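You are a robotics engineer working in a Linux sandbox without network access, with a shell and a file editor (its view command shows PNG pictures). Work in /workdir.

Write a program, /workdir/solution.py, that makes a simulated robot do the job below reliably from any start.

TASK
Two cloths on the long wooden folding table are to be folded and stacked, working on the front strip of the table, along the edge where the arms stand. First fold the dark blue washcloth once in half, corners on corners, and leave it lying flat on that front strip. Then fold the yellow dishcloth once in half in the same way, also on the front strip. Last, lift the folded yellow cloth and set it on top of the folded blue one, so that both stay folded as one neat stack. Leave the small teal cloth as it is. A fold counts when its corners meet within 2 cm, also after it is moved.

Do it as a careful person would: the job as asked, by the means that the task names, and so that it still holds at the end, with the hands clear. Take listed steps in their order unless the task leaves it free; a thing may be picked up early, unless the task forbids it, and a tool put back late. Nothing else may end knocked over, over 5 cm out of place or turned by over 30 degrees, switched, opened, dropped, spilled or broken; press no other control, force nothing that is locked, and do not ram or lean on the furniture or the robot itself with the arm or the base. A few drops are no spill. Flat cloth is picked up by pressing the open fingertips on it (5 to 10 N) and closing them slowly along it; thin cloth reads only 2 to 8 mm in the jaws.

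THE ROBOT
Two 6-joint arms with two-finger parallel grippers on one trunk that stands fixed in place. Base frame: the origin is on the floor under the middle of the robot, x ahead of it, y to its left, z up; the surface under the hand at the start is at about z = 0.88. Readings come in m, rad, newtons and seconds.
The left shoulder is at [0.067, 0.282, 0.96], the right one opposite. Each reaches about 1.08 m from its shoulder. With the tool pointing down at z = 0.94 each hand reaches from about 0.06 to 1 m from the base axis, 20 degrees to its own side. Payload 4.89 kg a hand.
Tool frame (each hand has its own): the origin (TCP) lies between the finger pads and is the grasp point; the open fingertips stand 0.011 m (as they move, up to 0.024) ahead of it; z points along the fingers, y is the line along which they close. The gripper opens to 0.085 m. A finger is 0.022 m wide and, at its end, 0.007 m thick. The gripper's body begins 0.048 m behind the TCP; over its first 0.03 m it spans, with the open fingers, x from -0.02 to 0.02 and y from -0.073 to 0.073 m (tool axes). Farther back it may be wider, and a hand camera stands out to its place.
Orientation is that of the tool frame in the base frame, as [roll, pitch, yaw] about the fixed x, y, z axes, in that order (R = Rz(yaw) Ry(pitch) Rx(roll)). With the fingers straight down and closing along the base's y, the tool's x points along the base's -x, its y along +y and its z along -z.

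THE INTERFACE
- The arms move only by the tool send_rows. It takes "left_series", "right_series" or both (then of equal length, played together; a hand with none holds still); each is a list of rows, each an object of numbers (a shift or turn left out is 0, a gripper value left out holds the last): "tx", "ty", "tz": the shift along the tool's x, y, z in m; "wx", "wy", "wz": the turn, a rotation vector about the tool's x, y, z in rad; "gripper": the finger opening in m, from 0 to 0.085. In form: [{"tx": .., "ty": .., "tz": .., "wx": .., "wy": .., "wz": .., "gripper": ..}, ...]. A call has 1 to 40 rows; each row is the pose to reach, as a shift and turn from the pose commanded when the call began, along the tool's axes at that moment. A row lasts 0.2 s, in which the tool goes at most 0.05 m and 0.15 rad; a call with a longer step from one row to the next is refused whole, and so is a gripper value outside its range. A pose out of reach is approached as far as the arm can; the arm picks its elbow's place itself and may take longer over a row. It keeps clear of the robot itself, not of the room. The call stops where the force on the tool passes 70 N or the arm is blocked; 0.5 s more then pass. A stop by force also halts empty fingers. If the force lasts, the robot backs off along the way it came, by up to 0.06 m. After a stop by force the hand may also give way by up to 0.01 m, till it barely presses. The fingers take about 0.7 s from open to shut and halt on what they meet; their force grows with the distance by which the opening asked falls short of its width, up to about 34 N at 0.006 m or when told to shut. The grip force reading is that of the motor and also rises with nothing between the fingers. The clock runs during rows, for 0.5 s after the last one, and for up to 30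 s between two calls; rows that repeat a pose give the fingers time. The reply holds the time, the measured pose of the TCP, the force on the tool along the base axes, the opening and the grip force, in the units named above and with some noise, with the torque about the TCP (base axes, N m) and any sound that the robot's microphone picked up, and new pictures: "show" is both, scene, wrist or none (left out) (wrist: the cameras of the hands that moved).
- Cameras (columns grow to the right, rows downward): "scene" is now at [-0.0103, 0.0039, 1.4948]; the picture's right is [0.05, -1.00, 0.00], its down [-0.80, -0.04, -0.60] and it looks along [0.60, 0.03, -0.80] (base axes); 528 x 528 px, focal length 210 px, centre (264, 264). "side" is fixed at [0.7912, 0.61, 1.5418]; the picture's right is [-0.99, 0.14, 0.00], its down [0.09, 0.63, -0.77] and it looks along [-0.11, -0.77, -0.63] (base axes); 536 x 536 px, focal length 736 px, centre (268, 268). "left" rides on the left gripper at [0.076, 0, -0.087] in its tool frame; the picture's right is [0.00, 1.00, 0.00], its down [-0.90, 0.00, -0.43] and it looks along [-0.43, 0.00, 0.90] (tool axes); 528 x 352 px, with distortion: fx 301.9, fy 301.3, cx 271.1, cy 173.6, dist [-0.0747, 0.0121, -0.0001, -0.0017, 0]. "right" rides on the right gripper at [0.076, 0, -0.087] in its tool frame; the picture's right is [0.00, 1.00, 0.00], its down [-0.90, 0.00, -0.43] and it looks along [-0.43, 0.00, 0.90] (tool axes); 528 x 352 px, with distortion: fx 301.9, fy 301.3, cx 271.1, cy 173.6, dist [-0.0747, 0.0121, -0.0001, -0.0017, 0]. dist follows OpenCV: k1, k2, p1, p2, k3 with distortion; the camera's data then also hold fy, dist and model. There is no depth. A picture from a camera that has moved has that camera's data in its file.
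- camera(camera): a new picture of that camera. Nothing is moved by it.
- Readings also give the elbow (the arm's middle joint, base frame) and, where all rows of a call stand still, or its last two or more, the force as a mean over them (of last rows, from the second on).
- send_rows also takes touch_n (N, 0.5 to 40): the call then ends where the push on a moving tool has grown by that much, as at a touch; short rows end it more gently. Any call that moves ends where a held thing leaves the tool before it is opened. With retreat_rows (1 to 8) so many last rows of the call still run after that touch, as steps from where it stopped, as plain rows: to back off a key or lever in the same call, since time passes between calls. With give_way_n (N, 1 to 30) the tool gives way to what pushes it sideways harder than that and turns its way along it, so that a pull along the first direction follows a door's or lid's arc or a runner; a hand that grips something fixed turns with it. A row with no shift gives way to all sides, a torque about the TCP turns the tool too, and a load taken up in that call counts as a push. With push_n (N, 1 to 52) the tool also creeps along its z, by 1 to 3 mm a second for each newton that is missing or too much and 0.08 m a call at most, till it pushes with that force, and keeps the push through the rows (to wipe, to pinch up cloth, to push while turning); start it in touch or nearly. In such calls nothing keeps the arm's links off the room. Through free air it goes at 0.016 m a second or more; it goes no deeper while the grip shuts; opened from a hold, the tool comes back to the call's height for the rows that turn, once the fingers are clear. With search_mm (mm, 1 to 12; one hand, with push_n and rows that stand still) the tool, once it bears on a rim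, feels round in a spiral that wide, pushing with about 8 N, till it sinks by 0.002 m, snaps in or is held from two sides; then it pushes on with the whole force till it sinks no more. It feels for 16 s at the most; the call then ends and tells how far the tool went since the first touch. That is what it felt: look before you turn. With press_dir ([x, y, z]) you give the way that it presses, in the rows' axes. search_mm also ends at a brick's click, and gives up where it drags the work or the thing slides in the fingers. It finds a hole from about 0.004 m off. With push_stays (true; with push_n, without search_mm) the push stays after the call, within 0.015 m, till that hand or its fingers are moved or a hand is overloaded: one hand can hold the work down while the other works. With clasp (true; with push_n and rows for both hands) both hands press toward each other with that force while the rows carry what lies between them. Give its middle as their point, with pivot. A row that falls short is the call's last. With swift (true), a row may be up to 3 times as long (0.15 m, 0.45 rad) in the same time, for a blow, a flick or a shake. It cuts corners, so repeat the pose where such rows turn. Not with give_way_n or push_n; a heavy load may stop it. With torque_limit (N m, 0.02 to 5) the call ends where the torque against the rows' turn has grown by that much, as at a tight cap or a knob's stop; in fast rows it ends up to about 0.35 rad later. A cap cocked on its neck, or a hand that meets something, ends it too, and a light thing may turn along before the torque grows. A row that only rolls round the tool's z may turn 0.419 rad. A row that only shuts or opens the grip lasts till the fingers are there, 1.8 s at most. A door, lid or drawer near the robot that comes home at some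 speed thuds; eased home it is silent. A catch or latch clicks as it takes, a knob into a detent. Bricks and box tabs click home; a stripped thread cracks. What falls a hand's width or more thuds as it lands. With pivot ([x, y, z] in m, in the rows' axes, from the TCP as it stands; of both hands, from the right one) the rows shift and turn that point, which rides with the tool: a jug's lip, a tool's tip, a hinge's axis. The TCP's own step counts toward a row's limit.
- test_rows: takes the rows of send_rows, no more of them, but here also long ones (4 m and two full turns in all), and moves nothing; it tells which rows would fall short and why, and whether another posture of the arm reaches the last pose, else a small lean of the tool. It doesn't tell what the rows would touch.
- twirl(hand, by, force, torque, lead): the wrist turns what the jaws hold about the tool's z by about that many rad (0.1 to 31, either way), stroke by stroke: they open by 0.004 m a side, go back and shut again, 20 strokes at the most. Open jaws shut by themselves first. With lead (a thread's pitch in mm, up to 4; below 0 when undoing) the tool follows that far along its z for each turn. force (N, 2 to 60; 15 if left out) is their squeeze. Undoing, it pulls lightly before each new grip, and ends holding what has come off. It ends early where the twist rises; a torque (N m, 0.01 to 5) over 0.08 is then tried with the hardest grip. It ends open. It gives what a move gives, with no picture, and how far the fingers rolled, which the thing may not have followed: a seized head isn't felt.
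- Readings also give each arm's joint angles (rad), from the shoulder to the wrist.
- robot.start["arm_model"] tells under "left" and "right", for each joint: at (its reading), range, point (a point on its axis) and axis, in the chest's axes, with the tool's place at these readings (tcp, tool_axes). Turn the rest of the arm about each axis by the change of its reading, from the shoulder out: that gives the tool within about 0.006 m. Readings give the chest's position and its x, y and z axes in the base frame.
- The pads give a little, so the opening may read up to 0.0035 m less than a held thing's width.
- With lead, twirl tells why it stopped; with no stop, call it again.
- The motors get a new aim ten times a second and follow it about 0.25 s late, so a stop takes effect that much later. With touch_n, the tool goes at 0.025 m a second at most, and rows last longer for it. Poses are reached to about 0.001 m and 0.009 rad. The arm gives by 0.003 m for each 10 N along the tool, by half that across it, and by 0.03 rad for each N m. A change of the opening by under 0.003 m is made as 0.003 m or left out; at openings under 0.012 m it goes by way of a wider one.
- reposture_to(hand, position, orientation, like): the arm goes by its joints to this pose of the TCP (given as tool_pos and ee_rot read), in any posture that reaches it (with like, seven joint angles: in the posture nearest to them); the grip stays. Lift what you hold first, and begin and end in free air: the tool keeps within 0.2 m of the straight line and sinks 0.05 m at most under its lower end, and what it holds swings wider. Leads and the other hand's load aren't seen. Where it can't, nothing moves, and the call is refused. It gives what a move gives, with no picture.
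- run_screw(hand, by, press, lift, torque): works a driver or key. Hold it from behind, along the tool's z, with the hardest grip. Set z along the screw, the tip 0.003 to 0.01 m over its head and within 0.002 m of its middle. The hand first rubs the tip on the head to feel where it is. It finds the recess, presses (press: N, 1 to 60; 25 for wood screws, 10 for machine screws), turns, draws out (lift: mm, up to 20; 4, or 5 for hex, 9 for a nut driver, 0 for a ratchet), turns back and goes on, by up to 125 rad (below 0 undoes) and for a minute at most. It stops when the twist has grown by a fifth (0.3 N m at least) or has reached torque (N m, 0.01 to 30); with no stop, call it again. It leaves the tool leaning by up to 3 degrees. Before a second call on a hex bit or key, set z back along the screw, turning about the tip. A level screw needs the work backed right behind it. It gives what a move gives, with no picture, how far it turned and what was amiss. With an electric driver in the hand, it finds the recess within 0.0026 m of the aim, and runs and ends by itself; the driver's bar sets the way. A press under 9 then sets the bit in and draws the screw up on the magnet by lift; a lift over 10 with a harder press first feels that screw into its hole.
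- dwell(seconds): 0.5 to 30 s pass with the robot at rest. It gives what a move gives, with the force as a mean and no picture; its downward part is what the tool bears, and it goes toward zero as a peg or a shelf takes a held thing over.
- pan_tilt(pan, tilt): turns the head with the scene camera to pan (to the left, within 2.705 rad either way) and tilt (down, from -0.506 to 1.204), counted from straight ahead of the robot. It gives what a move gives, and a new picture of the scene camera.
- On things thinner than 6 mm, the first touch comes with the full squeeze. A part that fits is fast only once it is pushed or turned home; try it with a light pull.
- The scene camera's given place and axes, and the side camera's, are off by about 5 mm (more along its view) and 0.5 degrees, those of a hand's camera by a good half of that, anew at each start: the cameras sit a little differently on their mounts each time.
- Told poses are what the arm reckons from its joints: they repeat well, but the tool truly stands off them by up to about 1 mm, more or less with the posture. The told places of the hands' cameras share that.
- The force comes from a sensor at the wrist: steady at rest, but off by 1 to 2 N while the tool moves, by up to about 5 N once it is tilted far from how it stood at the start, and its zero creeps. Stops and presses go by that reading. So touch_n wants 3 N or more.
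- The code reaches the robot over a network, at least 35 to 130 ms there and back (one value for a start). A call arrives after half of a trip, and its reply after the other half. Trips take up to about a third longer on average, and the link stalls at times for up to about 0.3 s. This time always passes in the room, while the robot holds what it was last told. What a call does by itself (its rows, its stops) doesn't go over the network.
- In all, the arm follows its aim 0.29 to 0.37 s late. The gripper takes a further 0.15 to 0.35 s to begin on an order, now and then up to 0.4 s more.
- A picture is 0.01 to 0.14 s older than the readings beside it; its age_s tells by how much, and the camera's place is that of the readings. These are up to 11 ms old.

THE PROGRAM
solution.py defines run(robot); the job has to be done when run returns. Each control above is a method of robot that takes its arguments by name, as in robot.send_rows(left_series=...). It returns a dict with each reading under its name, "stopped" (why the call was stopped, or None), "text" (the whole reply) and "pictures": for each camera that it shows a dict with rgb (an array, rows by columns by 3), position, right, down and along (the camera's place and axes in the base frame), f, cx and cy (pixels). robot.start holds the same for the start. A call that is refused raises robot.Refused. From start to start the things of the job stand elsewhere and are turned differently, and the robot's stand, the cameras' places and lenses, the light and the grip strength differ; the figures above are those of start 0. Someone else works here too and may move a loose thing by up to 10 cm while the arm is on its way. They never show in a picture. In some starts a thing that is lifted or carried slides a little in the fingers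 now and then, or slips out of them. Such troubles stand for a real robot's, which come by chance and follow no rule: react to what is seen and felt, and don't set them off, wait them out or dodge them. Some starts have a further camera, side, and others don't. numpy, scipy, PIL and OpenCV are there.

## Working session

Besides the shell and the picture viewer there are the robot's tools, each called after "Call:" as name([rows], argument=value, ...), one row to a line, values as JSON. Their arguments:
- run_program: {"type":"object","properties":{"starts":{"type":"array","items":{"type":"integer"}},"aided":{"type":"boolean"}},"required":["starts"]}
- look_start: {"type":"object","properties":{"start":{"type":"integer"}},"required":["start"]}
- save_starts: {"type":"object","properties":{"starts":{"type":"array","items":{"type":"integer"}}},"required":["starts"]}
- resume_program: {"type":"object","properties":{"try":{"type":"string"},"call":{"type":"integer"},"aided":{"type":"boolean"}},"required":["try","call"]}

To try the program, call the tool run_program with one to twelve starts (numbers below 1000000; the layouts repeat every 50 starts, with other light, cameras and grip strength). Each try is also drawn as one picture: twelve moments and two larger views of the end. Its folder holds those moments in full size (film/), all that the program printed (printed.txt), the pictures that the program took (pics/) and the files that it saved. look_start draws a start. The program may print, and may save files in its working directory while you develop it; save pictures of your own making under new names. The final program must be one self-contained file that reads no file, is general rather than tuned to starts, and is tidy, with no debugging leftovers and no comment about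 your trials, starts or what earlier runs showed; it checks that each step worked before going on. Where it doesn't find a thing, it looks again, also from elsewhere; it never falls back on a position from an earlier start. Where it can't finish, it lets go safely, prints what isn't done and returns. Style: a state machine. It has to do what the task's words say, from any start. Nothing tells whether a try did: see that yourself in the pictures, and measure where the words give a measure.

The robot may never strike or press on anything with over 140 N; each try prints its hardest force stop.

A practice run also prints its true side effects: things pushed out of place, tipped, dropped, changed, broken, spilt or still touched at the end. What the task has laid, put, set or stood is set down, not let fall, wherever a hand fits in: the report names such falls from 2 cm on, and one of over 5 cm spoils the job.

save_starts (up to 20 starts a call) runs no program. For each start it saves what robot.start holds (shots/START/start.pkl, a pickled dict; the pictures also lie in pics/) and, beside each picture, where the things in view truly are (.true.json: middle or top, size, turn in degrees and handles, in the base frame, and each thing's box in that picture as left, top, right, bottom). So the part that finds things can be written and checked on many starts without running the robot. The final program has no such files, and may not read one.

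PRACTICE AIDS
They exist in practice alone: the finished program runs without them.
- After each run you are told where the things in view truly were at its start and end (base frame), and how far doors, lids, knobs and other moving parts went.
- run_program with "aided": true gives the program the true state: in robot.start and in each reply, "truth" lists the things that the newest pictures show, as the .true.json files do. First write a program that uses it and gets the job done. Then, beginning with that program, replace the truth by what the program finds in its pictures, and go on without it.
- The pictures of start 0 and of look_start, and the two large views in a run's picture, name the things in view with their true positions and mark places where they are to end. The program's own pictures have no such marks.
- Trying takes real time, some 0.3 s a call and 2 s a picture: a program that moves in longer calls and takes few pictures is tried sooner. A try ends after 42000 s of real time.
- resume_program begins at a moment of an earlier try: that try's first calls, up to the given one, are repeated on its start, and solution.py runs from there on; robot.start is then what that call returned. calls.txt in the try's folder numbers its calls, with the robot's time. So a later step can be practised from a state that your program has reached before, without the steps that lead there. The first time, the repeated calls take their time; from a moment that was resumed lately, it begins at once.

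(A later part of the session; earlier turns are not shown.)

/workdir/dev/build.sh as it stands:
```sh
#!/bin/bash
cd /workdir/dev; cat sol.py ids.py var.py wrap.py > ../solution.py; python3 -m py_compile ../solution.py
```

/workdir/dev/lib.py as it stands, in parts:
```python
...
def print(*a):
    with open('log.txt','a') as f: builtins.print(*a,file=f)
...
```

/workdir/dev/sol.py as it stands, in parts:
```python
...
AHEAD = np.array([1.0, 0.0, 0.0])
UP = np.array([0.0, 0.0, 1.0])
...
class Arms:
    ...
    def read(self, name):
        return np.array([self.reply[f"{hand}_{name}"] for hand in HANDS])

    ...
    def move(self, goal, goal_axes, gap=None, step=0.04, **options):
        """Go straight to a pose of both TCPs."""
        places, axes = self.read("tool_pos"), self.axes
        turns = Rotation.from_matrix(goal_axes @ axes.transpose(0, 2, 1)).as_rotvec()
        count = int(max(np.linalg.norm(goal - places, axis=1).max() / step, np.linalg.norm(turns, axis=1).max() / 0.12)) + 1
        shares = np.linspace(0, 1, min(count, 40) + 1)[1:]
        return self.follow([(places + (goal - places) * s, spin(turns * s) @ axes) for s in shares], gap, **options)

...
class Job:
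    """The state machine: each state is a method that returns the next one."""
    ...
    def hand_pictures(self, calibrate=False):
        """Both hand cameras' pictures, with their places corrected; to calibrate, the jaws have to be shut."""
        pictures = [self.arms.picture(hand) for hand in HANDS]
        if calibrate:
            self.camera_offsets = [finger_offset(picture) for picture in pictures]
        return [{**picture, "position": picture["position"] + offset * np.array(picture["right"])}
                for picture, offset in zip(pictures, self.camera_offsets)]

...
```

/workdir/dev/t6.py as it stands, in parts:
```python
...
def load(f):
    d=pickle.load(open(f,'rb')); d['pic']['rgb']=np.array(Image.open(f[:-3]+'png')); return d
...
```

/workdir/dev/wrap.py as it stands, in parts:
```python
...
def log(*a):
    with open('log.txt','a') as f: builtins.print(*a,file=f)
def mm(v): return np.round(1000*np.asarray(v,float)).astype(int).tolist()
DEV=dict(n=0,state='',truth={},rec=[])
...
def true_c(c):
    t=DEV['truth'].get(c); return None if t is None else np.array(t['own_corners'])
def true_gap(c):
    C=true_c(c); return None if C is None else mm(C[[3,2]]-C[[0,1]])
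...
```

Call:
run_program(starts=[110,111,112,113,114,115,116,117,118,119], aided=true)

```text
start 110: the program ran to its end; ended at 112 s after 76 calls; force stops 0; side effects: none; picture: runs/019_start110/film.png
truly, at the start (base frame, m): blue washcloth middle [0.528, 0.038, 0.883], its own corners [[0.421, 0.135, 0.883], [0.429, -0.063, 0.883], [0.628, -0.055, 0.884], [0.62, 0.142, 0.884]], 100% lying open; folding table front top [0.495, 0.04, 0.88], turned -90.0 degrees; yellow dishcloth middle [0.528, -0.262, 0.881], its own corners [[0.434, -0.168, 0.881], [0.421, -0.336, 0.881], [0.617, -0.352, 0.883], [0.631, -0.185, 0.881]], 100% lying open; stain brush middle [0.568, 0.24, 0.897], turned -80.0 degrees; dosing cup middle [0.678, 0.41, 0.91], turned -90.0 degrees; sponge middle [0.568, 0.37, 0.896]; brass door key middle [0.785, 0.245, 0.881], turned -70.0 degrees; kitchen scale tare button middle [0.664, -0.385, 0.899], slid to -0.0 (shut 0.0, open 0.002); kitchen scale middle [0.75, -0.33, 0.889], turned -90.0 degrees; stain kit drawer middle [0.597, 0.26, 0.75], slid to 0.0 (shut 0.0, open 0.336); teal baby washcloth middle [0.699, 0.577, 0.883], its own corners [[0.627, 0.649, 0.884], [0.629, 0.511, 0.883], [0.766, 0.508, 0.885], [0.765, 0.646, 0.883]], 100% lying open; detergent pump middle [1.017, 0.34, 1.046], slid to -0.0 (shut 0.0, open 0.018); softener pump middle [1.017, 0.19, 1.046], slid to -0.0 (shut 0.0, open 0.018); sock drawer middle [0.597, -0.18, 0.75], slid to -0.0 (shut 0.0, open 0.336); catch jug middle [0.897, 0.55, 0.928], turned -90.0 degrees; clothes peg leg middle [0.933, -0.267, 0.889], turned to -0.0 degrees (shut 0.0, open 22.0)
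truly, at the end (base frame, m): blue washcloth middle [0.474, 0.037, 0.886], its own corners [[0.424, 0.135, 0.883], [0.432, -0.062, 0.883], [0.432, -0.06, 0.895], [0.423, 0.135, 0.89]], 53% lying open; folding table front top [0.495, 0.04, 0.88], turned -90.0 degrees; yellow dishcloth middle [0.479, 0.038, 0.896], its own corners [[0.438, 0.122, 0.894], [0.444, -0.046, 0.892], [0.444, -0.043, 0.901], [0.441, 0.121, 0.904]], 44% lying open; stain brush middle [0.568, 0.24, 0.897], turned -80.0 degrees; sponge middle [0.568, 0.37, 0.896]; kitchen scale tare button middle [0.664, -0.385, 0.899], slid to -0.0 (shut 0.0, open 0.002); dosing cup middle [0.678, 0.41, 0.91], turned -90.0 degrees; kitchen scale middle [0.75, -0.33, 0.889], turned -90.0 degrees; brass door key middle [0.785, 0.245, 0.881], turned -70.0 degrees; stain kit drawer middle [0.597, 0.26, 0.75], slid to 0.0 (shut 0.0, open 0.336); sock drawer middle [0.597, -0.18, 0.75], slid to -0.0 (shut 0.0, open 0.336)
truly, parts that move: kitchen scale tare button slides from 0 (shut) to 2 (open) mm: -0 at the start, -0 to -0 on the way, -0 at the end; stain kit drawer slides from 0 (shut) to 336 (open) mm: 0 at the start, 0 to 0 on the way, 0 at the end; detergent pump slides from 0 (shut) to 18 (open) mm: -0 at the start, -0 to -0 on the way, -0 at the end; softener pump slides from 0 (shut) to 18 (open) mm: -0 at the start, -0 to -0 on the way, -0 at the end; sock drawer slides from 0 (shut) to 336 (open) mm: -0 at the start, -0 to -0 on the way, -0 at the end; clothes peg leg turns from 0 (shut) to 22 (open) degrees: -0 at the start, -0 to -0 on the way, -0 at the end; clothes peg leg turns from 0 (shut) to 22 (open) degrees: -0 at the start, -0 to -0 on the way, -0 at the end; clothes peg leg turns from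 0 (shut) to 22 (open) degrees: -0 at the start, -0 to -0 on the way, -0 at the end

start 111: the program ran to its end; ended at 109 s after 75 calls; force stops 0; side effects: none; picture: runs/019_start111/film.png
truly, at the start (base frame, m): blue washcloth middle [0.528, 0.088, 0.883], its own corners [[0.421, 0.185, 0.883], [0.429, -0.013, 0.883], [0.628, -0.005, 0.884], [0.62, 0.192, 0.884]], 100% lying open; folding table front top [0.495, 0.09, 0.88], turned -90.0 degrees; yellow dishcloth middle [0.528, -0.212, 0.881], its own corners [[0.434, -0.118, 0.881], [0.421, -0.286, 0.881], [0.617, -0.302, 0.883], [0.631, -0.135, 0.881]], 100% lying open; stain brush middle [0.58, 0.29, 0.897], turned -80.0 degrees; sponge middle [0.58, 0.42, 0.896]; kitchen scale tare button middle [0.664, -0.335, 0.899], slid to -0.0 (shut 0.0, open 0.002); kitchen scale middle [0.75, -0.28, 0.889], turned -90.0 degrees; brass door key middle [0.785, 0.295, 0.881], turned -70.0 degrees; dosing cup middle [0.69, 0.46, 0.91], turned -90.0 degrees; stain kit drawer middle [0.597, 0.31, 0.75], slid to 0.0 (shut 0.0, open 0.336); sock drawer middle [0.597, -0.13, 0.75], slid to -0.0 (shut 0.0, open 0.336)
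truly, at the end (base frame, m): blue washcloth middle [0.473, 0.086, 0.886], its own corners [[0.424, 0.184, 0.883], [0.432, -0.013, 0.883], [0.429, -0.011, 0.896], [0.423, 0.185, 0.894]], 55% lying open; folding table front top [0.495, 0.09, 0.88], turned -90.0 degrees; yellow dishcloth middle [0.478, 0.088, 0.896], its own corners [[0.437, 0.172, 0.892], [0.444, 0.005, 0.892], [0.441, 0.006, 0.901], [0.441, 0.17, 0.903]], 45% lying open; stain brush middle [0.58, 0.29, 0.897], turned -80.0 degrees; kitchen scale tare button middle [0.664, -0.335, 0.899], slid to -0.0 (shut 0.0, open 0.002); sponge middle [0.58, 0.42, 0.896]; kitchen scale middle [0.75, -0.28, 0.889], turned -90.0 degrees; brass door key middle [0.785, 0.295, 0.881], turned -70.0 degrees; dosing cup middle [0.69, 0.46, 0.91], turned -90.0 degrees; sock drawer middle [0.597, -0.13, 0.75], slid to -0.0 (shut 0.0, open 0.336); stain kit drawer middle [0.597, 0.31, 0.75], slid to 0.0 (shut 0.0, open 0.336)
truly, parts that move: kitchen scale tare button slides from 0 (shut) to 2 (open) mm: -0 at the start, -0 to -0 on the way, -0 at the end; stain kit drawer slides from 0 (shut) to 336 (open) mm: 0 at the start, 0 to 0 on the way, 0 at the end; sock drawer slides from 0 (shut) to 336 (open) mm: -0 at the start, -0 to -0 on the way, -0 at the end; clothes peg leg turns from 0 (shut) to 22 (open) degrees: -0 at the start, -0 to -0 on the way, -0 at the end; clothes peg leg turns from 0 (shut) to 22 (open) degrees: -0 at the start, -0 to -0 on the way, -0 at the end; spare pacs drawer slides from 0 (shut) to 336 (open) mm: 0 at the start, 0 to 0 on the way, 0 at the end; clothes peg leg turns from 0 (shut) to 22 (open) degrees: -0 at the start, -0 to -0 on the way, -0 at the end; hand crank washer lid turns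 from 0 (shut) to 105 (open) degrees: -0 at the start, -0 to -0 on the way, -0 at the end

start 112: the program ran to its end; ended at 110 s after 76 calls; force stops 0; side effects: none; picture: runs/019_start112/film.png
truly, at the start (base frame, m): blue washcloth middle [0.528, 0.038, 0.883], its own corners [[0.421, 0.135, 0.883], [0.429, -0.063, 0.883], [0.628, -0.055, 0.884], [0.62, 0.142, 0.884]], 100% lying open; folding table front top [0.495, 0.04, 0.88], turned -90.0 degrees; yellow dishcloth middle [0.528, -0.262, 0.881], its own corners [[0.434, -0.168, 0.881], [0.421, -0.336, 0.881], [0.617, -0.352, 0.883], [0.631, -0.185, 0.881]], 100% lying open; stain brush middle [0.573, 0.24, 0.897], turned -80.0 degrees; kitchen scale tare button middle [0.664, -0.385, 0.899], slid to -0.0 (shut 0.0, open 0.002); sponge middle [0.573, 0.37, 0.896]; kitchen scale middle [0.75, -0.33, 0.889], turned -90.0 degrees; dosing cup middle [0.683, 0.41, 0.91], turned -90.0 degrees; brass door key middle [0.785, 0.245, 0.881], turned -70.0 degrees; sock drawer middle [0.597, -0.18, 0.75], slid to -0.0 (shut 0.0, open 0.336); stain kit drawer middle [0.597, 0.26, 0.75], slid to 0.0 (shut 0.0, open 0.336); softener pump middle [1.017, 0.19, 1.046], slid to -0.0 (shut 0.0, open 0.018)
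truly, at the end (base frame, m): blue washcloth middle [0.473, 0.036, 0.886], its own corners [[0.423, 0.135, 0.883], [0.43, -0.062, 0.883], [0.429, -0.061, 0.895], [0.423, 0.135, 0.89]], 53% lying open; folding table front top [0.495, 0.04, 0.88], turned -90.0 degrees; yellow dishcloth middle [0.477, 0.036, 0.897], its own corners [[0.439, 0.118, 0.894], [0.451, -0.049, 0.892], [0.436, -0.043, 0.901], [0.435, 0.121, 0.903]], 44% lying open; stain brush middle [0.573, 0.24, 0.897], turned -80.0 degrees; sponge middle [0.573, 0.37, 0.896]; kitchen scale tare button middle [0.664, -0.385, 0.899], slid to -0.0 (shut 0.0, open 0.002); dosing cup middle [0.683, 0.41, 0.91], turned -90.0 degrees; kitchen scale middle [0.75, -0.33, 0.889], turned -90.0 degrees; brass door key middle [0.785, 0.245, 0.881], turned -70.0 degrees; stain kit drawer middle [0.597, 0.26, 0.75], slid to 0.0 (shut 0.0, open 0.336); sock drawer middle [0.597, -0.18, 0.75], slid to -0.0 (shut 0.0, open 0.336)
truly, parts that move: kitchen scale tare button slides from 0 (shut) to 2 (open) mm: -0 at the start, -0 to -0 on the way, -0 at the end; sock drawer slides from 0 (shut) to 336 (open) mm: -0 at the start, -0 to -0 on the way, -0 at the end; stain kit drawer slides from 0 (shut) to 336 (open) mm: 0 at the start, 0 to 0 on the way, 0 at the end; softener pump slides from 0 (shut) to 18 (open) mm: -0 at the start, -0 to -0 on the way, -0 at the end; clothes peg leg turns from 0 (shut) to 22 (open) degrees: -0 at the start, -0 to -0 on the way, -0 at the end; clothes peg leg turns from 0 (shut) to 22 (open) degrees: -0 at the start, -0 to -0 on the way, -0 at the end; spare pacs drawer slides from 0 (shut) to 336 (open) mm: 0 at the start, 0 to 0 on the way, 0 at the end; clothes peg leg turns from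 0 (shut) to 22 (open) degrees: -0 at the start, -0 to -0 on the way, -0 at the end

start 113: the program ran to its end; ended at 112 s after 76 calls; force stops 0; side effects: none; picture: runs/019_start113/film.png
truly, at the start (base frame, m): blue washcloth middle [0.528, 0.038, 0.883], its own corners [[0.421, 0.135, 0.883], [0.429, -0.063, 0.883], [0.628, -0.055, 0.884], [0.62, 0.142, 0.884]], 100% lying open; folding table front top [0.495, 0.04, 0.88], turned -90.0 degrees; yellow dishcloth middle [0.528, -0.262, 0.881], its own corners [[0.434, -0.168, 0.881], [0.421, -0.336, 0.881], [0.617, -0.352, 0.883], [0.631, -0.185, 0.881]], 100% lying open; stain brush middle [0.63, 0.24, 0.897], turned -80.0 degrees; sponge middle [0.63, 0.37, 0.896]; kitchen scale tare button middle [0.664, -0.385, 0.899], slid to -0.0 (shut 0.0, open 0.002); brass door key middle [0.785, 0.245, 0.881], turned -70.0 degrees; kitchen scale middle [0.75, -0.33, 0.889], turned -90.0 degrees; dosing cup middle [0.74, 0.41, 0.91], turned -90.0 degrees; stain kit drawer middle [0.597, 0.26, 0.75], slid to 0.0 (shut 0.0, open 0.336); sock drawer middle [0.597, -0.18, 0.75], slid to -0.0 (shut 0.0, open 0.336)
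truly, at the end (base frame, m): blue washcloth middle [0.472, 0.037, 0.886], its own corners [[0.425, 0.136, 0.883], [0.432, -0.062, 0.883], [0.426, -0.061, 0.895], [0.42, 0.134, 0.895]], 56% lying open; folding table front top [0.495, 0.04, 0.88], turned -90.0 degrees; yellow dishcloth middle [0.474, 0.035, 0.896], its own corners [[0.431, 0.117, 0.892], [0.442, -0.05, 0.893], [0.44, -0.045, 0.901], [0.434, 0.119, 0.904]], 43% lying open; stain brush middle [0.63, 0.24, 0.897], turned -80.0 degrees; sponge middle [0.63, 0.37, 0.896]; kitchen scale tare button middle [0.664, -0.385, 0.899], slid to -0.0 (shut 0.0, open 0.002); kitchen scale middle [0.75, -0.33, 0.889], turned -90.0 degrees; brass door key middle [0.785, 0.245, 0.881], turned -70.0 degrees; dosing cup middle [0.74, 0.41, 0.91], turned -90.0 degrees; stain kit drawer middle [0.597, 0.26, 0.75], slid to 0.0 (shut 0.0, open 0.336); sock drawer middle [0.597, -0.18, 0.75], slid to -0.0 (shut 0.0, open 0.336)
truly, parts that move: kitchen scale tare button slides from 0 (shut) to 2 (open) mm: -0 at the start, -0 to -0 on the way, -0 at the end; stain kit drawer slides from 0 (shut) to 336 (open) mm: 0 at the start, 0 to 0 on the way, 0 at the end; sock drawer slides from 0 (shut) to 336 (open) mm: -0 at the start, -0 to -0 on the way, -0 at the end; clothes peg leg turns from 0 (shut) to 22 (open) degrees: -0 at the start, -0 to -0 on the way, -0 at the end; clothes peg leg turns from 0 (shut) to 22 (open) degrees: -0 at the start, -0 to -0 on the way, -0 at the end; clothes peg leg turns from 0 (shut) to 22 (open) degrees: -0 at the start, -0 to -0 on the way, -0 at the end; spare pacs drawer slides from 0 (shut) to 336 (open) mm: 0 at the start, 0 to 0 on the way, 0 at the end; clothes peg leg turns from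 0 (shut) to 22 (open) degrees: -0 at the start, -0 to -0 on the way, -0 at the end

start 114: the program ran to its end; ended at 111 s after 76 calls; force stops 0; side effects: none; picture: runs/019_start114/film.png
truly, at the start (base frame, m): blue washcloth middle [0.578, 0.038, 0.883], its own corners [[0.471, 0.135, 0.883], [0.479, -0.063, 0.883], [0.678, -0.055, 0.884], [0.67, 0.142, 0.884]], 100% lying open; folding table front top [0.545, 0.04, 0.88], turned -90.0 degrees; yellow dishcloth middle [0.578, -0.262, 0.881], its own corners [[0.484, -0.168, 0.881], [0.471, -0.336, 0.881], [0.667, -0.352, 0.883], [0.681, -0.185, 0.881]], 100% lying open; stain brush middle [0.644, 0.24, 0.897], turned -80.0 degrees; sponge middle [0.644, 0.37, 0.896]; kitchen scale tare button middle [0.714, -0.385, 0.899], slid to -0.0 (shut 0.0, open 0.002); kitchen scale middle [0.8, -0.33, 0.889], turned -90.0 degrees; dosing cup middle [0.754, 0.41, 0.91], turned -90.0 degrees; brass door key middle [0.835, 0.245, 0.881], turned -70.0 degrees; sock drawer middle [0.647, -0.18, 0.75], slid to -0.0 (shut 0.0, open 0.336); stain kit drawer middle [0.647, 0.26, 0.75], slid to 0.0 (shut 0.0, open 0.336); clothes peg middle [0.985, -0.222, 0.889], turned 0.0 degrees; clothes peg leg middle [0.983, -0.233, 0.889], turned to -0.0 degrees (shut 0.0, open 22.0); clothes peg leg middle [0.983, -0.199, 0.889], turned to -0.0 degrees (shut 0.0, open 22.0); clothes peg middle [0.985, -0.256, 0.889], turned 0.0 degrees; clothes peg middle [0.985, -0.188, 0.889], turned 0.0 degrees
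truly, at the end (base frame, m): blue washcloth middle [0.523, 0.036, 0.886], its own corners [[0.474, 0.134, 0.883], [0.483, -0.063, 0.883], [0.476, -0.06, 0.895], [0.475, 0.137, 0.895]], 54% lying open; folding table front top [0.545, 0.04, 0.88], turned -90.0 degrees; yellow dishcloth middle [0.526, 0.037, 0.896], its own corners [[0.486, 0.121, 0.892], [0.492, -0.046, 0.892], [0.488, -0.042, 0.901], [0.489, 0.123, 0.903]], 44% lying open; stain brush middle [0.644, 0.24, 0.897], turned -80.0 degrees; sponge middle [0.644, 0.37, 0.896]; kitchen scale tare button middle [0.714, -0.385, 0.899], slid to -0.0 (shut 0.0, open 0.002); dosing cup middle [0.754, 0.41, 0.91], turned -90.0 degrees; kitchen scale middle [0.8, -0.33, 0.889], turned -90.0 degrees; stain kit drawer middle [0.647, 0.26, 0.75], slid to 0.0 (shut 0.0, open 0.336); sock drawer middle [0.647, -0.18, 0.75], slid to -0.0 (shut 0.0, open 0.336)
truly, parts that move: kitchen scale tare button slides from 0 (shut) to 2 (open) mm: -0 at the start, -0 to -0 on the way, -0 at the end; sock drawer slides from 0 (shut) to 336 (open) mm: -0 at the start, -0 to -0 on the way, -0 at the end; stain kit drawer slides from 0 (shut) to 336 (open) mm: 0 at the start, 0 to 0 on the way, 0 at the end; clothes peg leg turns from 0 (shut) to 22 (open) degrees: -0 at the start, -0 to -0 on the way, -0 at the end; clothes peg leg turns from 0 (shut) to 22 (open) degrees: -0 at the start, -0 to -0 on the way, -0 at the end; clothes peg leg turns from 0 (shut) to 22 (open) degrees: -0 at the start, -0 to -0 on the way, -0 at the end; spare pacs drawer slides from 0 (shut) to 336 (open) mm: 0 at the start, 0 to 0 on the way, 0 at the end; clothes peg leg turns from 0 (shut) to 22 (open) degrees: -0 at the start, -0 to -0 on the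 way, -0 at the end

start 115: the program ran to its end; ended at 114 s after 76 calls; force stops 0; side effects: none; picture: runs/019_start115/film.png
truly, at the start (base frame, m): blue washcloth middle [0.628, 0.038, 0.883], its own corners [[0.521, 0.135, 0.883], [0.529, -0.063, 0.883], [0.728, -0.055, 0.884], [0.72, 0.142, 0.884]], 100% lying open; folding table front top [0.595, 0.04, 0.88], turned -90.0 degrees; yellow dishcloth middle [0.628, -0.262, 0.881], its own corners [[0.534, -0.168, 0.881], [0.521, -0.336, 0.881], [0.717, -0.352, 0.883], [0.731, -0.185, 0.881]], 100% lying open; stain brush middle [0.632, 0.24, 0.897], turned -80.0 degrees; sponge middle [0.632, 0.37, 0.896]; dosing cup middle [0.742, 0.41, 0.91], turned -90.0 degrees; kitchen scale tare button middle [0.764, -0.385, 0.899], slid to -0.0 (shut 0.0, open 0.002); stain kit drawer middle [0.697, 0.26, 0.75], slid to 0.0 (shut 0.0, open 0.336); brass door key middle [0.885, 0.245, 0.881], turned -70.0 degrees; kitchen scale middle [0.85, -0.33, 0.889], turned -90.0 degrees; sock drawer middle [0.697, -0.18, 0.75], slid to -0.0 (shut 0.0, open 0.336)
truly, at the end (base frame, m): blue washcloth middle [0.574, 0.037, 0.886], its own corners [[0.523, 0.134, 0.883], [0.531, -0.063, 0.883], [0.528, -0.057, 0.893], [0.526, 0.138, 0.891]], 54% lying open; folding table front top [0.595, 0.04, 0.88], turned -90.0 degrees; yellow dishcloth middle [0.577, 0.037, 0.896], its own corners [[0.53, 0.117, 0.893], [0.542, -0.05, 0.893], [0.543, -0.043, 0.902], [0.541, 0.122, 0.904]], 45% lying open; stain brush middle [0.632, 0.24, 0.897], turned -80.0 degrees; sponge middle [0.632, 0.37, 0.896]; dosing cup middle [0.742, 0.41, 0.91], turned -90.0 degrees; kitchen scale tare button middle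 [0.764, -0.385, 0.899], slid to -0.0 (shut 0.0, open 0.002); kitchen scale middle [0.85, -0.33, 0.889], turned -90.0 degrees; stain kit drawer middle [0.697, 0.26, 0.75], slid to 0.0 (shut 0.0, open 0.336); sock drawer middle [0.697, -0.18, 0.75], slid to -0.0 (shut 0.0, open 0.336); brass door key middle [0.885, 0.245, 0.881], turned -70.0 degrees
truly, parts that move: kitchen scale tare button slides from 0 (shut) to 2 (open) mm: -0 at the start, -0 to -0 on the way, -0 at the end; stain kit drawer slides from 0 (shut) to 336 (open) mm: 0 at the start, 0 to 0 on the way, 0 at the end; sock drawer slides from 0 (shut) to 336 (open) mm: -0 at the start, -0 to -0 on the way, -0 at the end; clothes peg leg turns from 0 (shut) to 22 (open) degrees: -0 at the start, -0 to -0 on the way, -0 at the end; clothes peg leg turns from 0 (shut) to 22 (open) degrees: -0 at the start, -0 to -0 on the way, -0 at the end; clothes peg leg turns from 0 (shut) to 22 (open) degrees: -0 at the start, -0 to -0 on the way, -0 at the end; spare pacs drawer slides from 0 (shut) to 336 (open) mm: 0 at the start, 0 to 0 on the way, 0 at the end; clothes peg leg turns from 0 (shut) to 22 (open) degrees: -0 at the start, -0 to -0 on the way, -0 at the end

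start 116: the program ran to its end; ended at 106 s after 75 calls; force stops 0; side effects: none; picture: runs/019_start116/film.png
truly, at the start (base frame, m): blue washcloth middle [0.628, 0.038, 0.883], its own corners [[0.521, 0.135, 0.883], [0.529, -0.063, 0.883], [0.728, -0.055, 0.884], [0.72, 0.142, 0.884]], 100% lying open; folding table front top [0.595, 0.04, 0.88], turned -90.0 degrees; yellow dishcloth middle [0.628, -0.262, 0.881], its own corners [[0.534, -0.168, 0.881], [0.521, -0.336, 0.881], [0.717, -0.352, 0.883], [0.731, -0.185, 0.881]], 100% lying open; stain brush middle [0.63, 0.24, 0.897], turned -80.0 degrees; sponge middle [0.63, 0.37, 0.896]; dosing cup middle [0.74, 0.41, 0.91], turned -90.0 degrees; kitchen scale tare button middle [0.764, -0.385, 0.899], slid to -0.0 (shut 0.0, open 0.002); stain kit drawer middle [0.697, 0.26, 0.75], slid to 0.0 (shut 0.0, open 0.336); sock drawer middle [0.697, -0.18, 0.75], slid to -0.0 (shut 0.0, open 0.336); kitchen scale middle [0.85, -0.33, 0.889], turned -90.0 degrees; brass door key middle [0.885, 0.245, 0.881], turned -70.0 degrees
truly, at the end (base frame, m): blue washcloth middle [0.573, 0.037, 0.886], its own corners [[0.524, 0.136, 0.883], [0.532, -0.062, 0.883], [0.528, -0.06, 0.894], [0.523, 0.136, 0.895]], 55% lying open; folding table front top [0.595, 0.04, 0.88], turned -90.0 degrees; yellow dishcloth middle [0.577, 0.038, 0.897], its own corners [[0.536, 0.121, 0.892], [0.543, -0.047, 0.893], [0.538, -0.042, 0.902], [0.537, 0.122, 0.903]], 46% lying open; stain brush middle [0.63, 0.24, 0.897], turned -80.0 degrees; sponge middle [0.63, 0.37, 0.896]; dosing cup middle [0.74, 0.41, 0.91], turned -90.0 degrees; kitchen scale middle [0.85, -0.33, 0.889], turned -90.0 degrees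; sock drawer middle [0.697, -0.18, 0.75], slid to -0.0 (shut 0.0, open 0.336); stain kit drawer middle [0.697, 0.26, 0.75], slid to 0.0 (shut 0.0, open 0.336); brass door key middle [0.885, 0.245, 0.881], turned -70.0 degrees
truly, parts that move: kitchen scale tare button slides from 0 (shut) to 2 (open) mm: -0 at the start, -0 to -0 on the way, -0 at the end; stain kit drawer slides from 0 (shut) to 336 (open) mm: 0 at the start, 0 to 0 on the way, 0 at the end; sock drawer slides from 0 (shut) to 336 (open) mm: -0 at the start, -0 to -0 on the way, -0 at the end; clothes peg leg turns from 0 (shut) to 22 (open) degrees: -0 at the start, -0 to -0 on the way, -0 at the end; clothes peg leg turns from 0 (shut) to 22 (open) degrees: -0 at the start, -0 to -0 on the way, -0 at the end; clothes peg leg turns from 0 (shut) to 22 (open) degrees: -0 at the start, -0 to -0 on the way, -0 at the end; spare pacs drawer slides from 0 (shut) to 336 (open) mm: 0 at the start, 0 to 0 on the way, 0 at the end; clothes peg leg turns from 0 (shut) to 22 (open) degrees: -0 at the start, -0 to -0 on the way, -0 at the end

start 117: the program ran to its end; ended at 112 s after 78 calls; force stops 0; side effects: none; picture: runs/019_start117/film.png
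truly, at the start (base frame, m): blue washcloth middle [0.528, 0.038, 0.883], its own corners [[0.421, 0.135, 0.883], [0.429, -0.063, 0.883], [0.628, -0.055, 0.884], [0.62, 0.142, 0.884]], 100% lying open; folding table front top [0.495, 0.04, 0.88], turned -90.0 degrees; yellow dishcloth middle [0.528, -0.262, 0.881], its own corners [[0.434, -0.168, 0.881], [0.421, -0.336, 0.881], [0.617, -0.352, 0.883], [0.631, -0.185, 0.881]], 100% lying open; stain brush middle [0.67, 0.279, 0.897], turned -80.0 degrees; sponge middle [0.67, 0.409, 0.896]; brass door key middle [0.785, 0.245, 0.881], turned -70.0 degrees; dosing cup middle [0.78, 0.449, 0.91], turned -90.0 degrees; stain kit drawer middle [0.597, 0.26, 0.75], slid to 0.0 (shut 0.0, open 0.336); kitchen scale tare button middle [0.664, -0.385, 0.899], slid to -0.0 (shut 0.0, open 0.002); kitchen scale middle [0.75, -0.33, 0.889], turned -90.0 degrees; teal baby washcloth middle [0.699, 0.577, 0.883], its own corners [[0.627, 0.649, 0.884], [0.629, 0.511, 0.883], [0.766, 0.508, 0.885], [0.765, 0.646, 0.883]], 100% lying open; softener pump middle [1.017, 0.19, 1.046], slid to -0.0 (shut 0.0, open 0.018); detergent pump middle [1.017, 0.34, 1.046], slid to -0.0 (shut 0.0, open 0.018); laundry soap bar middle [0.95, 0.07, 0.898], turned -90.0 degrees; soap dish middle [0.95, 0.07, 0.886], turned -90.0 degrees; sock drawer middle [0.597, -0.18, 0.75], slid to -0.0 (shut 0.0, open 0.336)
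truly, at the end (base frame, m): blue washcloth middle [0.472, 0.037, 0.886], its own corners [[0.424, 0.136, 0.883], [0.431, -0.062, 0.883], [0.426, -0.06, 0.895], [0.424, 0.137, 0.896]], 55% lying open; folding table front top [0.495, 0.04, 0.88], turned -90.0 degrees; yellow dishcloth middle [0.478, 0.037, 0.896], its own corners [[0.439, 0.124, 0.893], [0.442, -0.044, 0.892], [0.437, -0.047, 0.901], [0.438, 0.118, 0.901]], 46% lying open; stain brush middle [0.67, 0.279, 0.897], turned -80.0 degrees; sponge middle [0.67, 0.409, 0.896]; kitchen scale middle [0.75, -0.33, 0.889], turned -90.0 degrees; brass door key middle [0.785, 0.245, 0.881], turned -70.0 degrees; stain kit drawer middle [0.597, 0.26, 0.75], slid to 0.0 (shut 0.0, open 0.336); sock drawer middle [0.597, -0.18, 0.75], slid to -0.0 (shut 0.0, open 0.336); dosing cup middle [0.78, 0.449, 0.91], turned -90.0 degrees
truly, parts that move: stain kit drawer slides from 0 (shut) to 336 (open) mm: 0 at the start, 0 to 0 on the way, 0 at the end; kitchen scale tare button slides from 0 (shut) to 2 (open) mm: -0 at the start, -0 to -0 on the way, -0 at the end; softener pump slides from 0 (shut) to 18 (open) mm: -0 at the start, -0 to -0 on the way, -0 at the end; detergent pump slides from 0 (shut) to 18 (open) mm: -0 at the start, -0 to -0 on the way, -0 at the end; sock drawer slides from 0 (shut) to 336 (open) mm: -0 at the start, -0 to -0 on the way, -0 at the end; clothes peg leg turns from 0 (shut) to 22 (open) degrees: -0 at the start, -0 to -0 on the way, -0 at the end; clothes peg leg turns from 0 (shut) to 22 (open) degrees: -0 at the start, -0 to -0 on the way, -0 at the end; clothes peg leg turns from 0 (shut) to 22 (open) degrees: -0 at the start, -0 to -0 on the way, -0 at the end

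start 118: the program ran to its end; ended at 118 s after 80 calls; force stops 0; side effects: none; picture: runs/019_start118/film.png
truly, at the start (base frame, m): blue washcloth middle [0.578, -0.012, 0.883], its own corners [[0.471, 0.085, 0.883], [0.479, -0.113, 0.883], [0.678, -0.105, 0.884], [0.67, 0.092, 0.884]], 100% lying open; folding table front top [0.545, -0.01, 0.88], turned -90.0 degrees; yellow dishcloth middle [0.578, -0.312, 0.881], its own corners [[0.484, -0.218, 0.881], [0.471, -0.386, 0.881], [0.667, -0.402, 0.883], [0.681, -0.235, 0.881]], 100% lying open; stain brush middle [0.72, 0.225, 0.897], turned -80.0 degrees; sponge middle [0.72, 0.355, 0.896]; stain kit drawer middle [0.647, 0.21, 0.75], slid to 0.0 (shut 0.0, open 0.336); brass door key middle [0.835, 0.195, 0.881], turned -70.0 degrees; kitchen scale tare button middle [0.714, -0.435, 0.899], slid to -0.0 (shut 0.0, open 0.002); sock drawer middle [0.647, -0.23, 0.75], slid to -0.0 (shut 0.0, open 0.336); kitchen scale middle [0.8, -0.38, 0.889], turned -90.0 degrees; dosing cup middle [0.83, 0.395, 0.91], turned -90.0 degrees
truly, at the end (base frame, m): blue washcloth middle [0.522, -0.013, 0.886], its own corners [[0.475, 0.086, 0.883], [0.482, -0.111, 0.883], [0.476, -0.11, 0.894], [0.472, 0.087, 0.895]], 55% lying open; folding table front top [0.545, -0.01, 0.88], turned -90.0 degrees; yellow dishcloth middle [0.523, -0.016, 0.896], its own corners [[0.47, 0.065, 0.896], [0.49, -0.101, 0.893], [0.489, -0.098, 0.901], [0.488, 0.067, 0.903]], 48% lying open; stain brush middle [0.72, 0.225, 0.897], turned -80.0 degrees; sponge middle [0.72, 0.355, 0.896]; brass door key middle [0.835, 0.195, 0.881], turned -70.0 degrees; kitchen scale middle [0.8, -0.38, 0.889], turned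 -90.0 degrees; stain kit drawer middle [0.647, 0.21, 0.75], slid to 0.0 (shut 0.0, open 0.336); sock drawer middle [0.647, -0.23, 0.75], slid to -0.0 (shut 0.0, open 0.336); dosing cup middle [0.83, 0.395, 0.91], turned -90.0 degrees; teal baby washcloth middle [0.749, 0.527, 0.883], its own corners [[0.677, 0.599, 0.884], [0.679, 0.461, 0.883], [0.816, 0.458, 0.885], [0.815, 0.596, 0.883]], 100% lying open
truly, parts that move: stain kit drawer slides from 0 (shut) to 336 (open) mm: 0 at the start, 0 to 0 on the way, 0 at the end; kitchen scale tare button slides from 0 (shut) to 2 (open) mm: -0 at the start, -0 to -0 on the way, -0 at the end; sock drawer slides from 0 (shut) to 336 (open) mm: -0 at the start, -0 to -0 on the way, -0 at the end; clothes peg leg turns from 0 (shut) to 22 (open) degrees: -0 at the start, -0 to -0 on the way, -0 at the end; clothes peg leg turns from 0 (shut) to 22 (open) degrees: -0 at the start, -0 to -0 on the way, -0 at the end; clothes peg leg turns from 0 (shut) to 22 (open) degrees: -0 at the start, -0 to -0 on the way, -0 at the end; spare pacs drawer slides from 0 (shut) to 336 (open) mm: 0 at the start, 0 to 0 on the way, 0 at the end; clothes peg leg turns from 0 (shut) to 22 (open) degrees: -0 at the start, -0 to -0 on the way, -0 at the end

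start 119: the program ran to its end; ended at 124 s after 80 calls; force stops 0; side effects: none; picture: runs/019_start119/film.png
truly, at the start (base frame, m): blue washcloth middle [0.578, 0.038, 0.883], its own corners [[0.471, 0.135, 0.883], [0.479, -0.063, 0.883], [0.678, -0.055, 0.884], [0.67, 0.142, 0.884]], 100% lying open; folding table front top [0.545, 0.04, 0.88], turned -90.0 degrees; yellow dishcloth middle [0.578, -0.262, 0.881], its own corners [[0.484, -0.168, 0.881], [0.471, -0.336, 0.881], [0.667, -0.352, 0.883], [0.681, -0.185, 0.881]], 100% lying open; stain brush middle [0.72, 0.276, 0.897], turned -80.0 degrees; sponge middle [0.72, 0.406, 0.896]; kitchen scale tare button middle [0.714, -0.385, 0.899], slid to -0.0 (shut 0.0, open 0.002); kitchen scale middle [0.8, -0.33, 0.889], turned -90.0 degrees; brass door key middle [0.835, 0.245, 0.881], turned -70.0 degrees; dosing cup middle [0.83, 0.446, 0.91], turned -90.0 degrees; stain kit drawer middle [0.647, 0.26, 0.75], slid to 0.0 (shut 0.0, open 0.336); sock drawer middle [0.647, -0.18, 0.75], slid to -0.0 (shut 0.0, open 0.336); teal baby washcloth middle [0.749, 0.577, 0.883], its own corners [[0.677, 0.649, 0.884], [0.679, 0.511, 0.883], [0.816, 0.508, 0.885], [0.815, 0.646, 0.883]], 100% lying open
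truly, at the end (base frame, m): blue washcloth middle [0.525, 0.036, 0.886], its own corners [[0.476, 0.135, 0.883], [0.48, -0.062, 0.883], [0.48, -0.06, 0.895], [0.48, 0.136, 0.891]], 54% lying open; folding table front top [0.545, 0.04, 0.88], turned -90.0 degrees; yellow dishcloth middle [0.527, 0.036, 0.896], its own corners [[0.482, 0.117, 0.893], [0.497, -0.05, 0.893], [0.491, -0.045, 0.901], [0.488, 0.12, 0.904]], 45% lying open; stain brush middle [0.72, 0.276, 0.897], turned -80.0 degrees; kitchen scale tare button middle [0.714, -0.385, 0.899], slid to -0.0 (shut 0.0, open 0.002); sponge middle [0.72, 0.406, 0.896]; kitchen scale middle [0.8, -0.33, 0.889], turned -90.0 degrees; brass door key middle [0.835, 0.245, 0.881], turned -70.0 degrees; sock drawer middle [0.647, -0.18, 0.75], slid to -0.0 (shut 0.0, open 0.336); stain kit drawer middle [0.647, 0.26, 0.75], slid to 0.0 (shut 0.0, open 0.336); dosing cup middle [0.83, 0.446, 0.91], turned -90.0 degrees
truly, parts that move: kitchen scale tare button slides from 0 (shut) to 2 (open) mm: -0 at the start, -0 to -0 on the way, -0 at the end; stain kit drawer slides from 0 (shut) to 336 (open) mm: 0 at the start, 0 to 0 on the way, 0 at the end; sock drawer slides from 0 (shut) to 336 (open) mm: -0 at the start, -0 to -0 on the way, -0 at the end; clothes peg leg turns from 0 (shut) to 22 (open) degrees: -0 at the start, -0 to -0 on the way, -0 at the end; clothes peg leg turns from 0 (shut) to 22 (open) degrees: -0 at the start, -0 to -0 on the way, -0 at the end; clothes peg leg turns from 0 (shut) to 22 (open) degrees: -0 at the start, -0 to -0 on the way, -0 at the end; spare pacs drawer slides from 0 (shut) to 336 (open) mm: 0 at the start, 0 to 0 on the way, 0 at the end; clothes peg leg turns from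 0 (shut) to 22 (open) degrees: -0 at the start, -0 to -0 on the way, -0 at the end
```

```bash
cd /workdir/runs; cat > ../dev/rep3.py <<'E'
import sys,glob,pickle,re,numpy as np
for pat in sys.argv[1:]:
  for d in sorted(glob.glob(f'/workdir/runs/{pat}*')):
    R=pickle.load(open(d+'/rec.pkl','rb')); L=open(d+'/log.txt').read(); v=[x for k,x in R[0].items() if k not in('what','id')]
    f=[r for r in R if r.get('what')=='look_at' and r['colour']=='yellow' and r['state']=='inspect' and 'gap' in r and max(r['depths'])<150]
    s=[r for r in R if r.get('state')=='check_stack' and 'gap' in r]; b=[r for r in R if r.get('what')=='look_at' and r['colour']=='blue' and 'gap' in r]
    n=lambda G:np.linalg.norm(G,axis=1).round().astype(int).tolist()
    g=re.findall(r'g=(-?[\d.]+) gf=(\S+) \|.*g=(-?[\d.]+) gf=(\S+)',L.split('STATE stack')[-1])[0]
    st=''.join(x[0] if x!='survey' else '' for x in re.findall(r'STATE (\w+)',L))
    print(f"{v} {d.split('start')[-1]} {st} blue{n(b[-1]['gap'])} fold{f[0]['gap']} D{f[0]['depths']} stack{s[-1]['gap']} {n(s[-1]['gap'])} D{s[-1]['depths']} sb{s[-1]['setback']} g{'/'.join(g)}".replace(', ',',') if f and s else (v,d,st), open(d+'/printed.txt').read().strip()[:60])
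E
python3 ../dev/rep3.py 019; sed -n '/STATE grasp_crease/,/STATE stack/p' 019_start118/log.txt | cut -c1-130
```

```text
[] 110 ifisifiigsc blue[7,12] fold[[0,-1,10],[-2,3,8]] D[91,96] stack[[3,-1,10],[0,3,9]] [10,9] D[73,83] sb0 g2.9/39.8/4.8/26.8 
[] 111 ifisifiigsc blue[12,13] fold[[-2,-1,9],[-3,3,8]] D[93,94] stack[[4,-2,11],[-3,1,9]] [12,10] D[75,79] sb0 g3.2/20.4/6.4/6.3 
[] 112 ifisifiigsc blue[7,13] fold[[-9,1,9],[-11,4,9]] D[93,98] stack[[-4,3,9],[-15,6,9]] [10,18] D[75,85] sb0 g3.3/42.8/6.0/6.2 
[] 113 ifisifiigsc blue[13,14] fold[[1,0,11],[-1,5,8]] D[94,93] stack[[3,2,12],[-2,5,8]] [13,10] D[75,77] sb0 g6.7/10.9/4.3/3.5 
[] 114 ifisifiigsc blue[13,15] fold[[4,3,11],[-3,6,8]] D[90,94] stack[[3,2,11],[-4,4,9]] [12,11] D[76,79] sb0 g5.9/18.6/5.9/8.2 
[] 115 ifisifiigsc blue[9,14] fold[[6,3,10],[0,5,9]] D[92,90] stack[[11,5,11],[1,7,9]] [16,11] D[82,74] sb8 g5.9/10.7/3.6/19.6 
[] 116 ifisifiigsc blue[12,13] fold[[0,2,10],[-7,6,9]] D[93,96] stack[[1,1,11],[-5,5,9]] [11,11] D[75,81] sb0 g6.0/10.6/5.5/5.9 
[] 117 ifisifiigsc blue[13,14] fold[[-1,0,10],[-10,4,6]] D[95,96] stack[[-1,-6,8],[-5,-3,9]] [10,11] D[77,82] sb0 g3.1/42.0/3.1/39.1 
[] 118 ifisifiigsc blue[13,14] fold[[-5,-2,10],[-5,1,8]] D[96,96] stack[[18,2,7],[-1,3,8]] [19,9] D[90,80] sb14 g6.4/19.1/3.2/43.0 
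[] 119 ifisifiigsc blue[8,12] fold[[-2,2,9],[-7,5,9]] D[95,95] stack[[6,3,11],[-6,5,8]] [13,11] D[77,76] sb0 g4.1/3.7/4.9/9.5 
STATE grasp_crease ['stack']
   [89.0] move [538, -203, 965] Fz=-0.2 g=46.5 gf=0.1 | [523, -337, 965] Fz=-0.4 g=46.0 gf=0.0 
NOTE {'what': 'approach', 'state': 'grasp_crease', 'colour': 'yellow', 'depths': [96, 96], 'widths': [169, 174], 'near': [[456, -1
   [90.7] move [539, -203, 922] Fz=0.0 g=46.5 gf=0.0 | [524, -335, 922] Fz=1.5 g=46.0 gf=0.0 
   [92.4] push [539, -203, 904] Fz=2.4 g=46.5 gf=0.1 | [523, -335, 908] Fz=0.4 g=46.0 gf=0.1 
   [94.0] push [539, -203, 903] Fz=10.5 g=46.7 gf=1.9 | [523, -335, 903] Fz=8.5 g=46.5 gf=1.0 
   [96.2] push [523, -201, 905] Fz=11.9 g=13.6 gf=1.4 | [509, -333, 906] Fz=9.4 g=13.6 gf=0.6 
   [97.9] push [519, -201, 906] Fz=8.6 g=6.4 gf=20.2 | [505, -332, 906] Fz=9.5 g=3.2 gf=42.4 
   [101.4] move [476, -196, 1023] Fz=0.5 g=6.4 gf=19.4 | [461, -328, 1024] Fz=0.1 g=3.2 gf=43.0 
STATE stack ['stack']
```

```bash
cd /workdir/dev; grep -n " 9[0-9]\.[0-9] s" ../runs/019_start118/calls.txt; cat > var.py <<'E'
def pick(k,robot): return {}
def resumed(robot):
    j=Job(robot); A=j.arms; DEV['state']='probe'
    for i in range(5):
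        j.hand_pictures(); log('gap',true_gap('yellow'),mm(true_c('yellow')))
        A.move(A.read('tool_pos')+UP*(0.012,0.02,0.03,0.05,0)[i]-AHEAD*(0.001,0.004,0.012,0.025,0)[i],A.axes,step=0.012)
E
./build.sh
```

```text
64:64 90.7 s send_rows
65:65 92.4 s send_rows
66:66 94.0 s send_rows
67:67 96.2 s send_rows
68:68 97.9 s send_rows
```

Call:
resume_program(try="019_start118", call=68, aided=true)

```text
start 118: the program ran to its end; ended at 106 s after 15 calls; force stops 0; side effects: dishcloth is still touched; picture: runs/020_start118/film.png
truly, at the start (base frame, m): blue washcloth middle [0.578, -0.012, 0.883], its own corners [[0.471, 0.085, 0.883], [0.479, -0.113, 0.883], [0.678, -0.105, 0.884], [0.67, 0.092, 0.884]], 100% lying open; folding table front top [0.545, -0.01, 0.88], turned -90.0 degrees; yellow dishcloth middle [0.578, -0.312, 0.881], its own corners [[0.484, -0.218, 0.881], [0.471, -0.386, 0.881], [0.667, -0.402, 0.883], [0.681, -0.235, 0.881]], 100% lying open; stain brush middle [0.72, 0.225, 0.897], turned -80.0 degrees; sponge middle [0.72, 0.355, 0.896]; stain kit drawer middle [0.647, 0.21, 0.75], slid to 0.0 (shut 0.0, open 0.336); brass door key middle [0.835, 0.195, 0.881], turned -70.0 degrees; kitchen scale tare button middle [0.714, -0.435, 0.899], slid to -0.0 (shut 0.0, open 0.002); sock drawer middle [0.647, -0.23, 0.75], slid to -0.0 (shut 0.0, open 0.336); kitchen scale middle [0.8, -0.38, 0.889], turned -90.0 degrees; dosing cup middle [0.83, 0.395, 0.91], turned -90.0 degrees
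truly, at the end (base frame, m): blue washcloth middle [0.522, -0.013, 0.887], its own corners [[0.475, 0.086, 0.883], [0.482, -0.111, 0.883], [0.476, -0.109, 0.896], [0.473, 0.087, 0.896]], 55% lying open; folding table front top [0.545, -0.01, 0.88], turned -90.0 degrees; yellow dishcloth middle [0.466, -0.27, 0.964], its own corners [[0.478, -0.192, 0.909], [0.458, -0.356, 0.935], [0.443, -0.352, 0.935], [0.462, -0.188, 0.925]], 12% lying open; kitchen scale tare button middle [0.714, -0.435, 0.899], slid to -0.0 (shut 0.0, open 0.002); sock drawer middle [0.647, -0.23, 0.75], slid to -0.0 (shut 0.0, open 0.336); kitchen scale middle [0.8, -0.38, 0.889], turned -90.0 degrees
truly, parts that move: stain kit drawer slides from 0 (shut) to 336 (open) mm: 0 at the start, 0 to 0 on the way, 0 at the end; kitchen scale tare button slides from 0 (shut) to 2 (open) mm: -0 at the start, -0 to -0 on the way, -0 at the end; sock drawer slides from 0 (shut) to 336 (open) mm: -0 at the start, -0 to -0 on the way, -0 at the end; clothes peg leg turns from 0 (shut) to 22 (open) degrees: -0 at the start, -0 to -0 on the way, -0 at the end; clothes peg leg turns from 0 (shut) to 22 (open) degrees: -0 at the start, -0 to -0 on the way, -0 at the end; clothes peg leg turns from 0 (shut) to 22 (open) degrees: -0 at the start, -0 to -0 on the way, -0 at the end; spare pacs drawer slides from 0 (shut) to 336 (open) mm: 0 at the start, 0 to 0 on the way, 0 at the end; clothes peg leg turns from 0 (shut) to 22 (open) degrees: -0 at the start, -0 to -0 on the way, -0 at the end
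```

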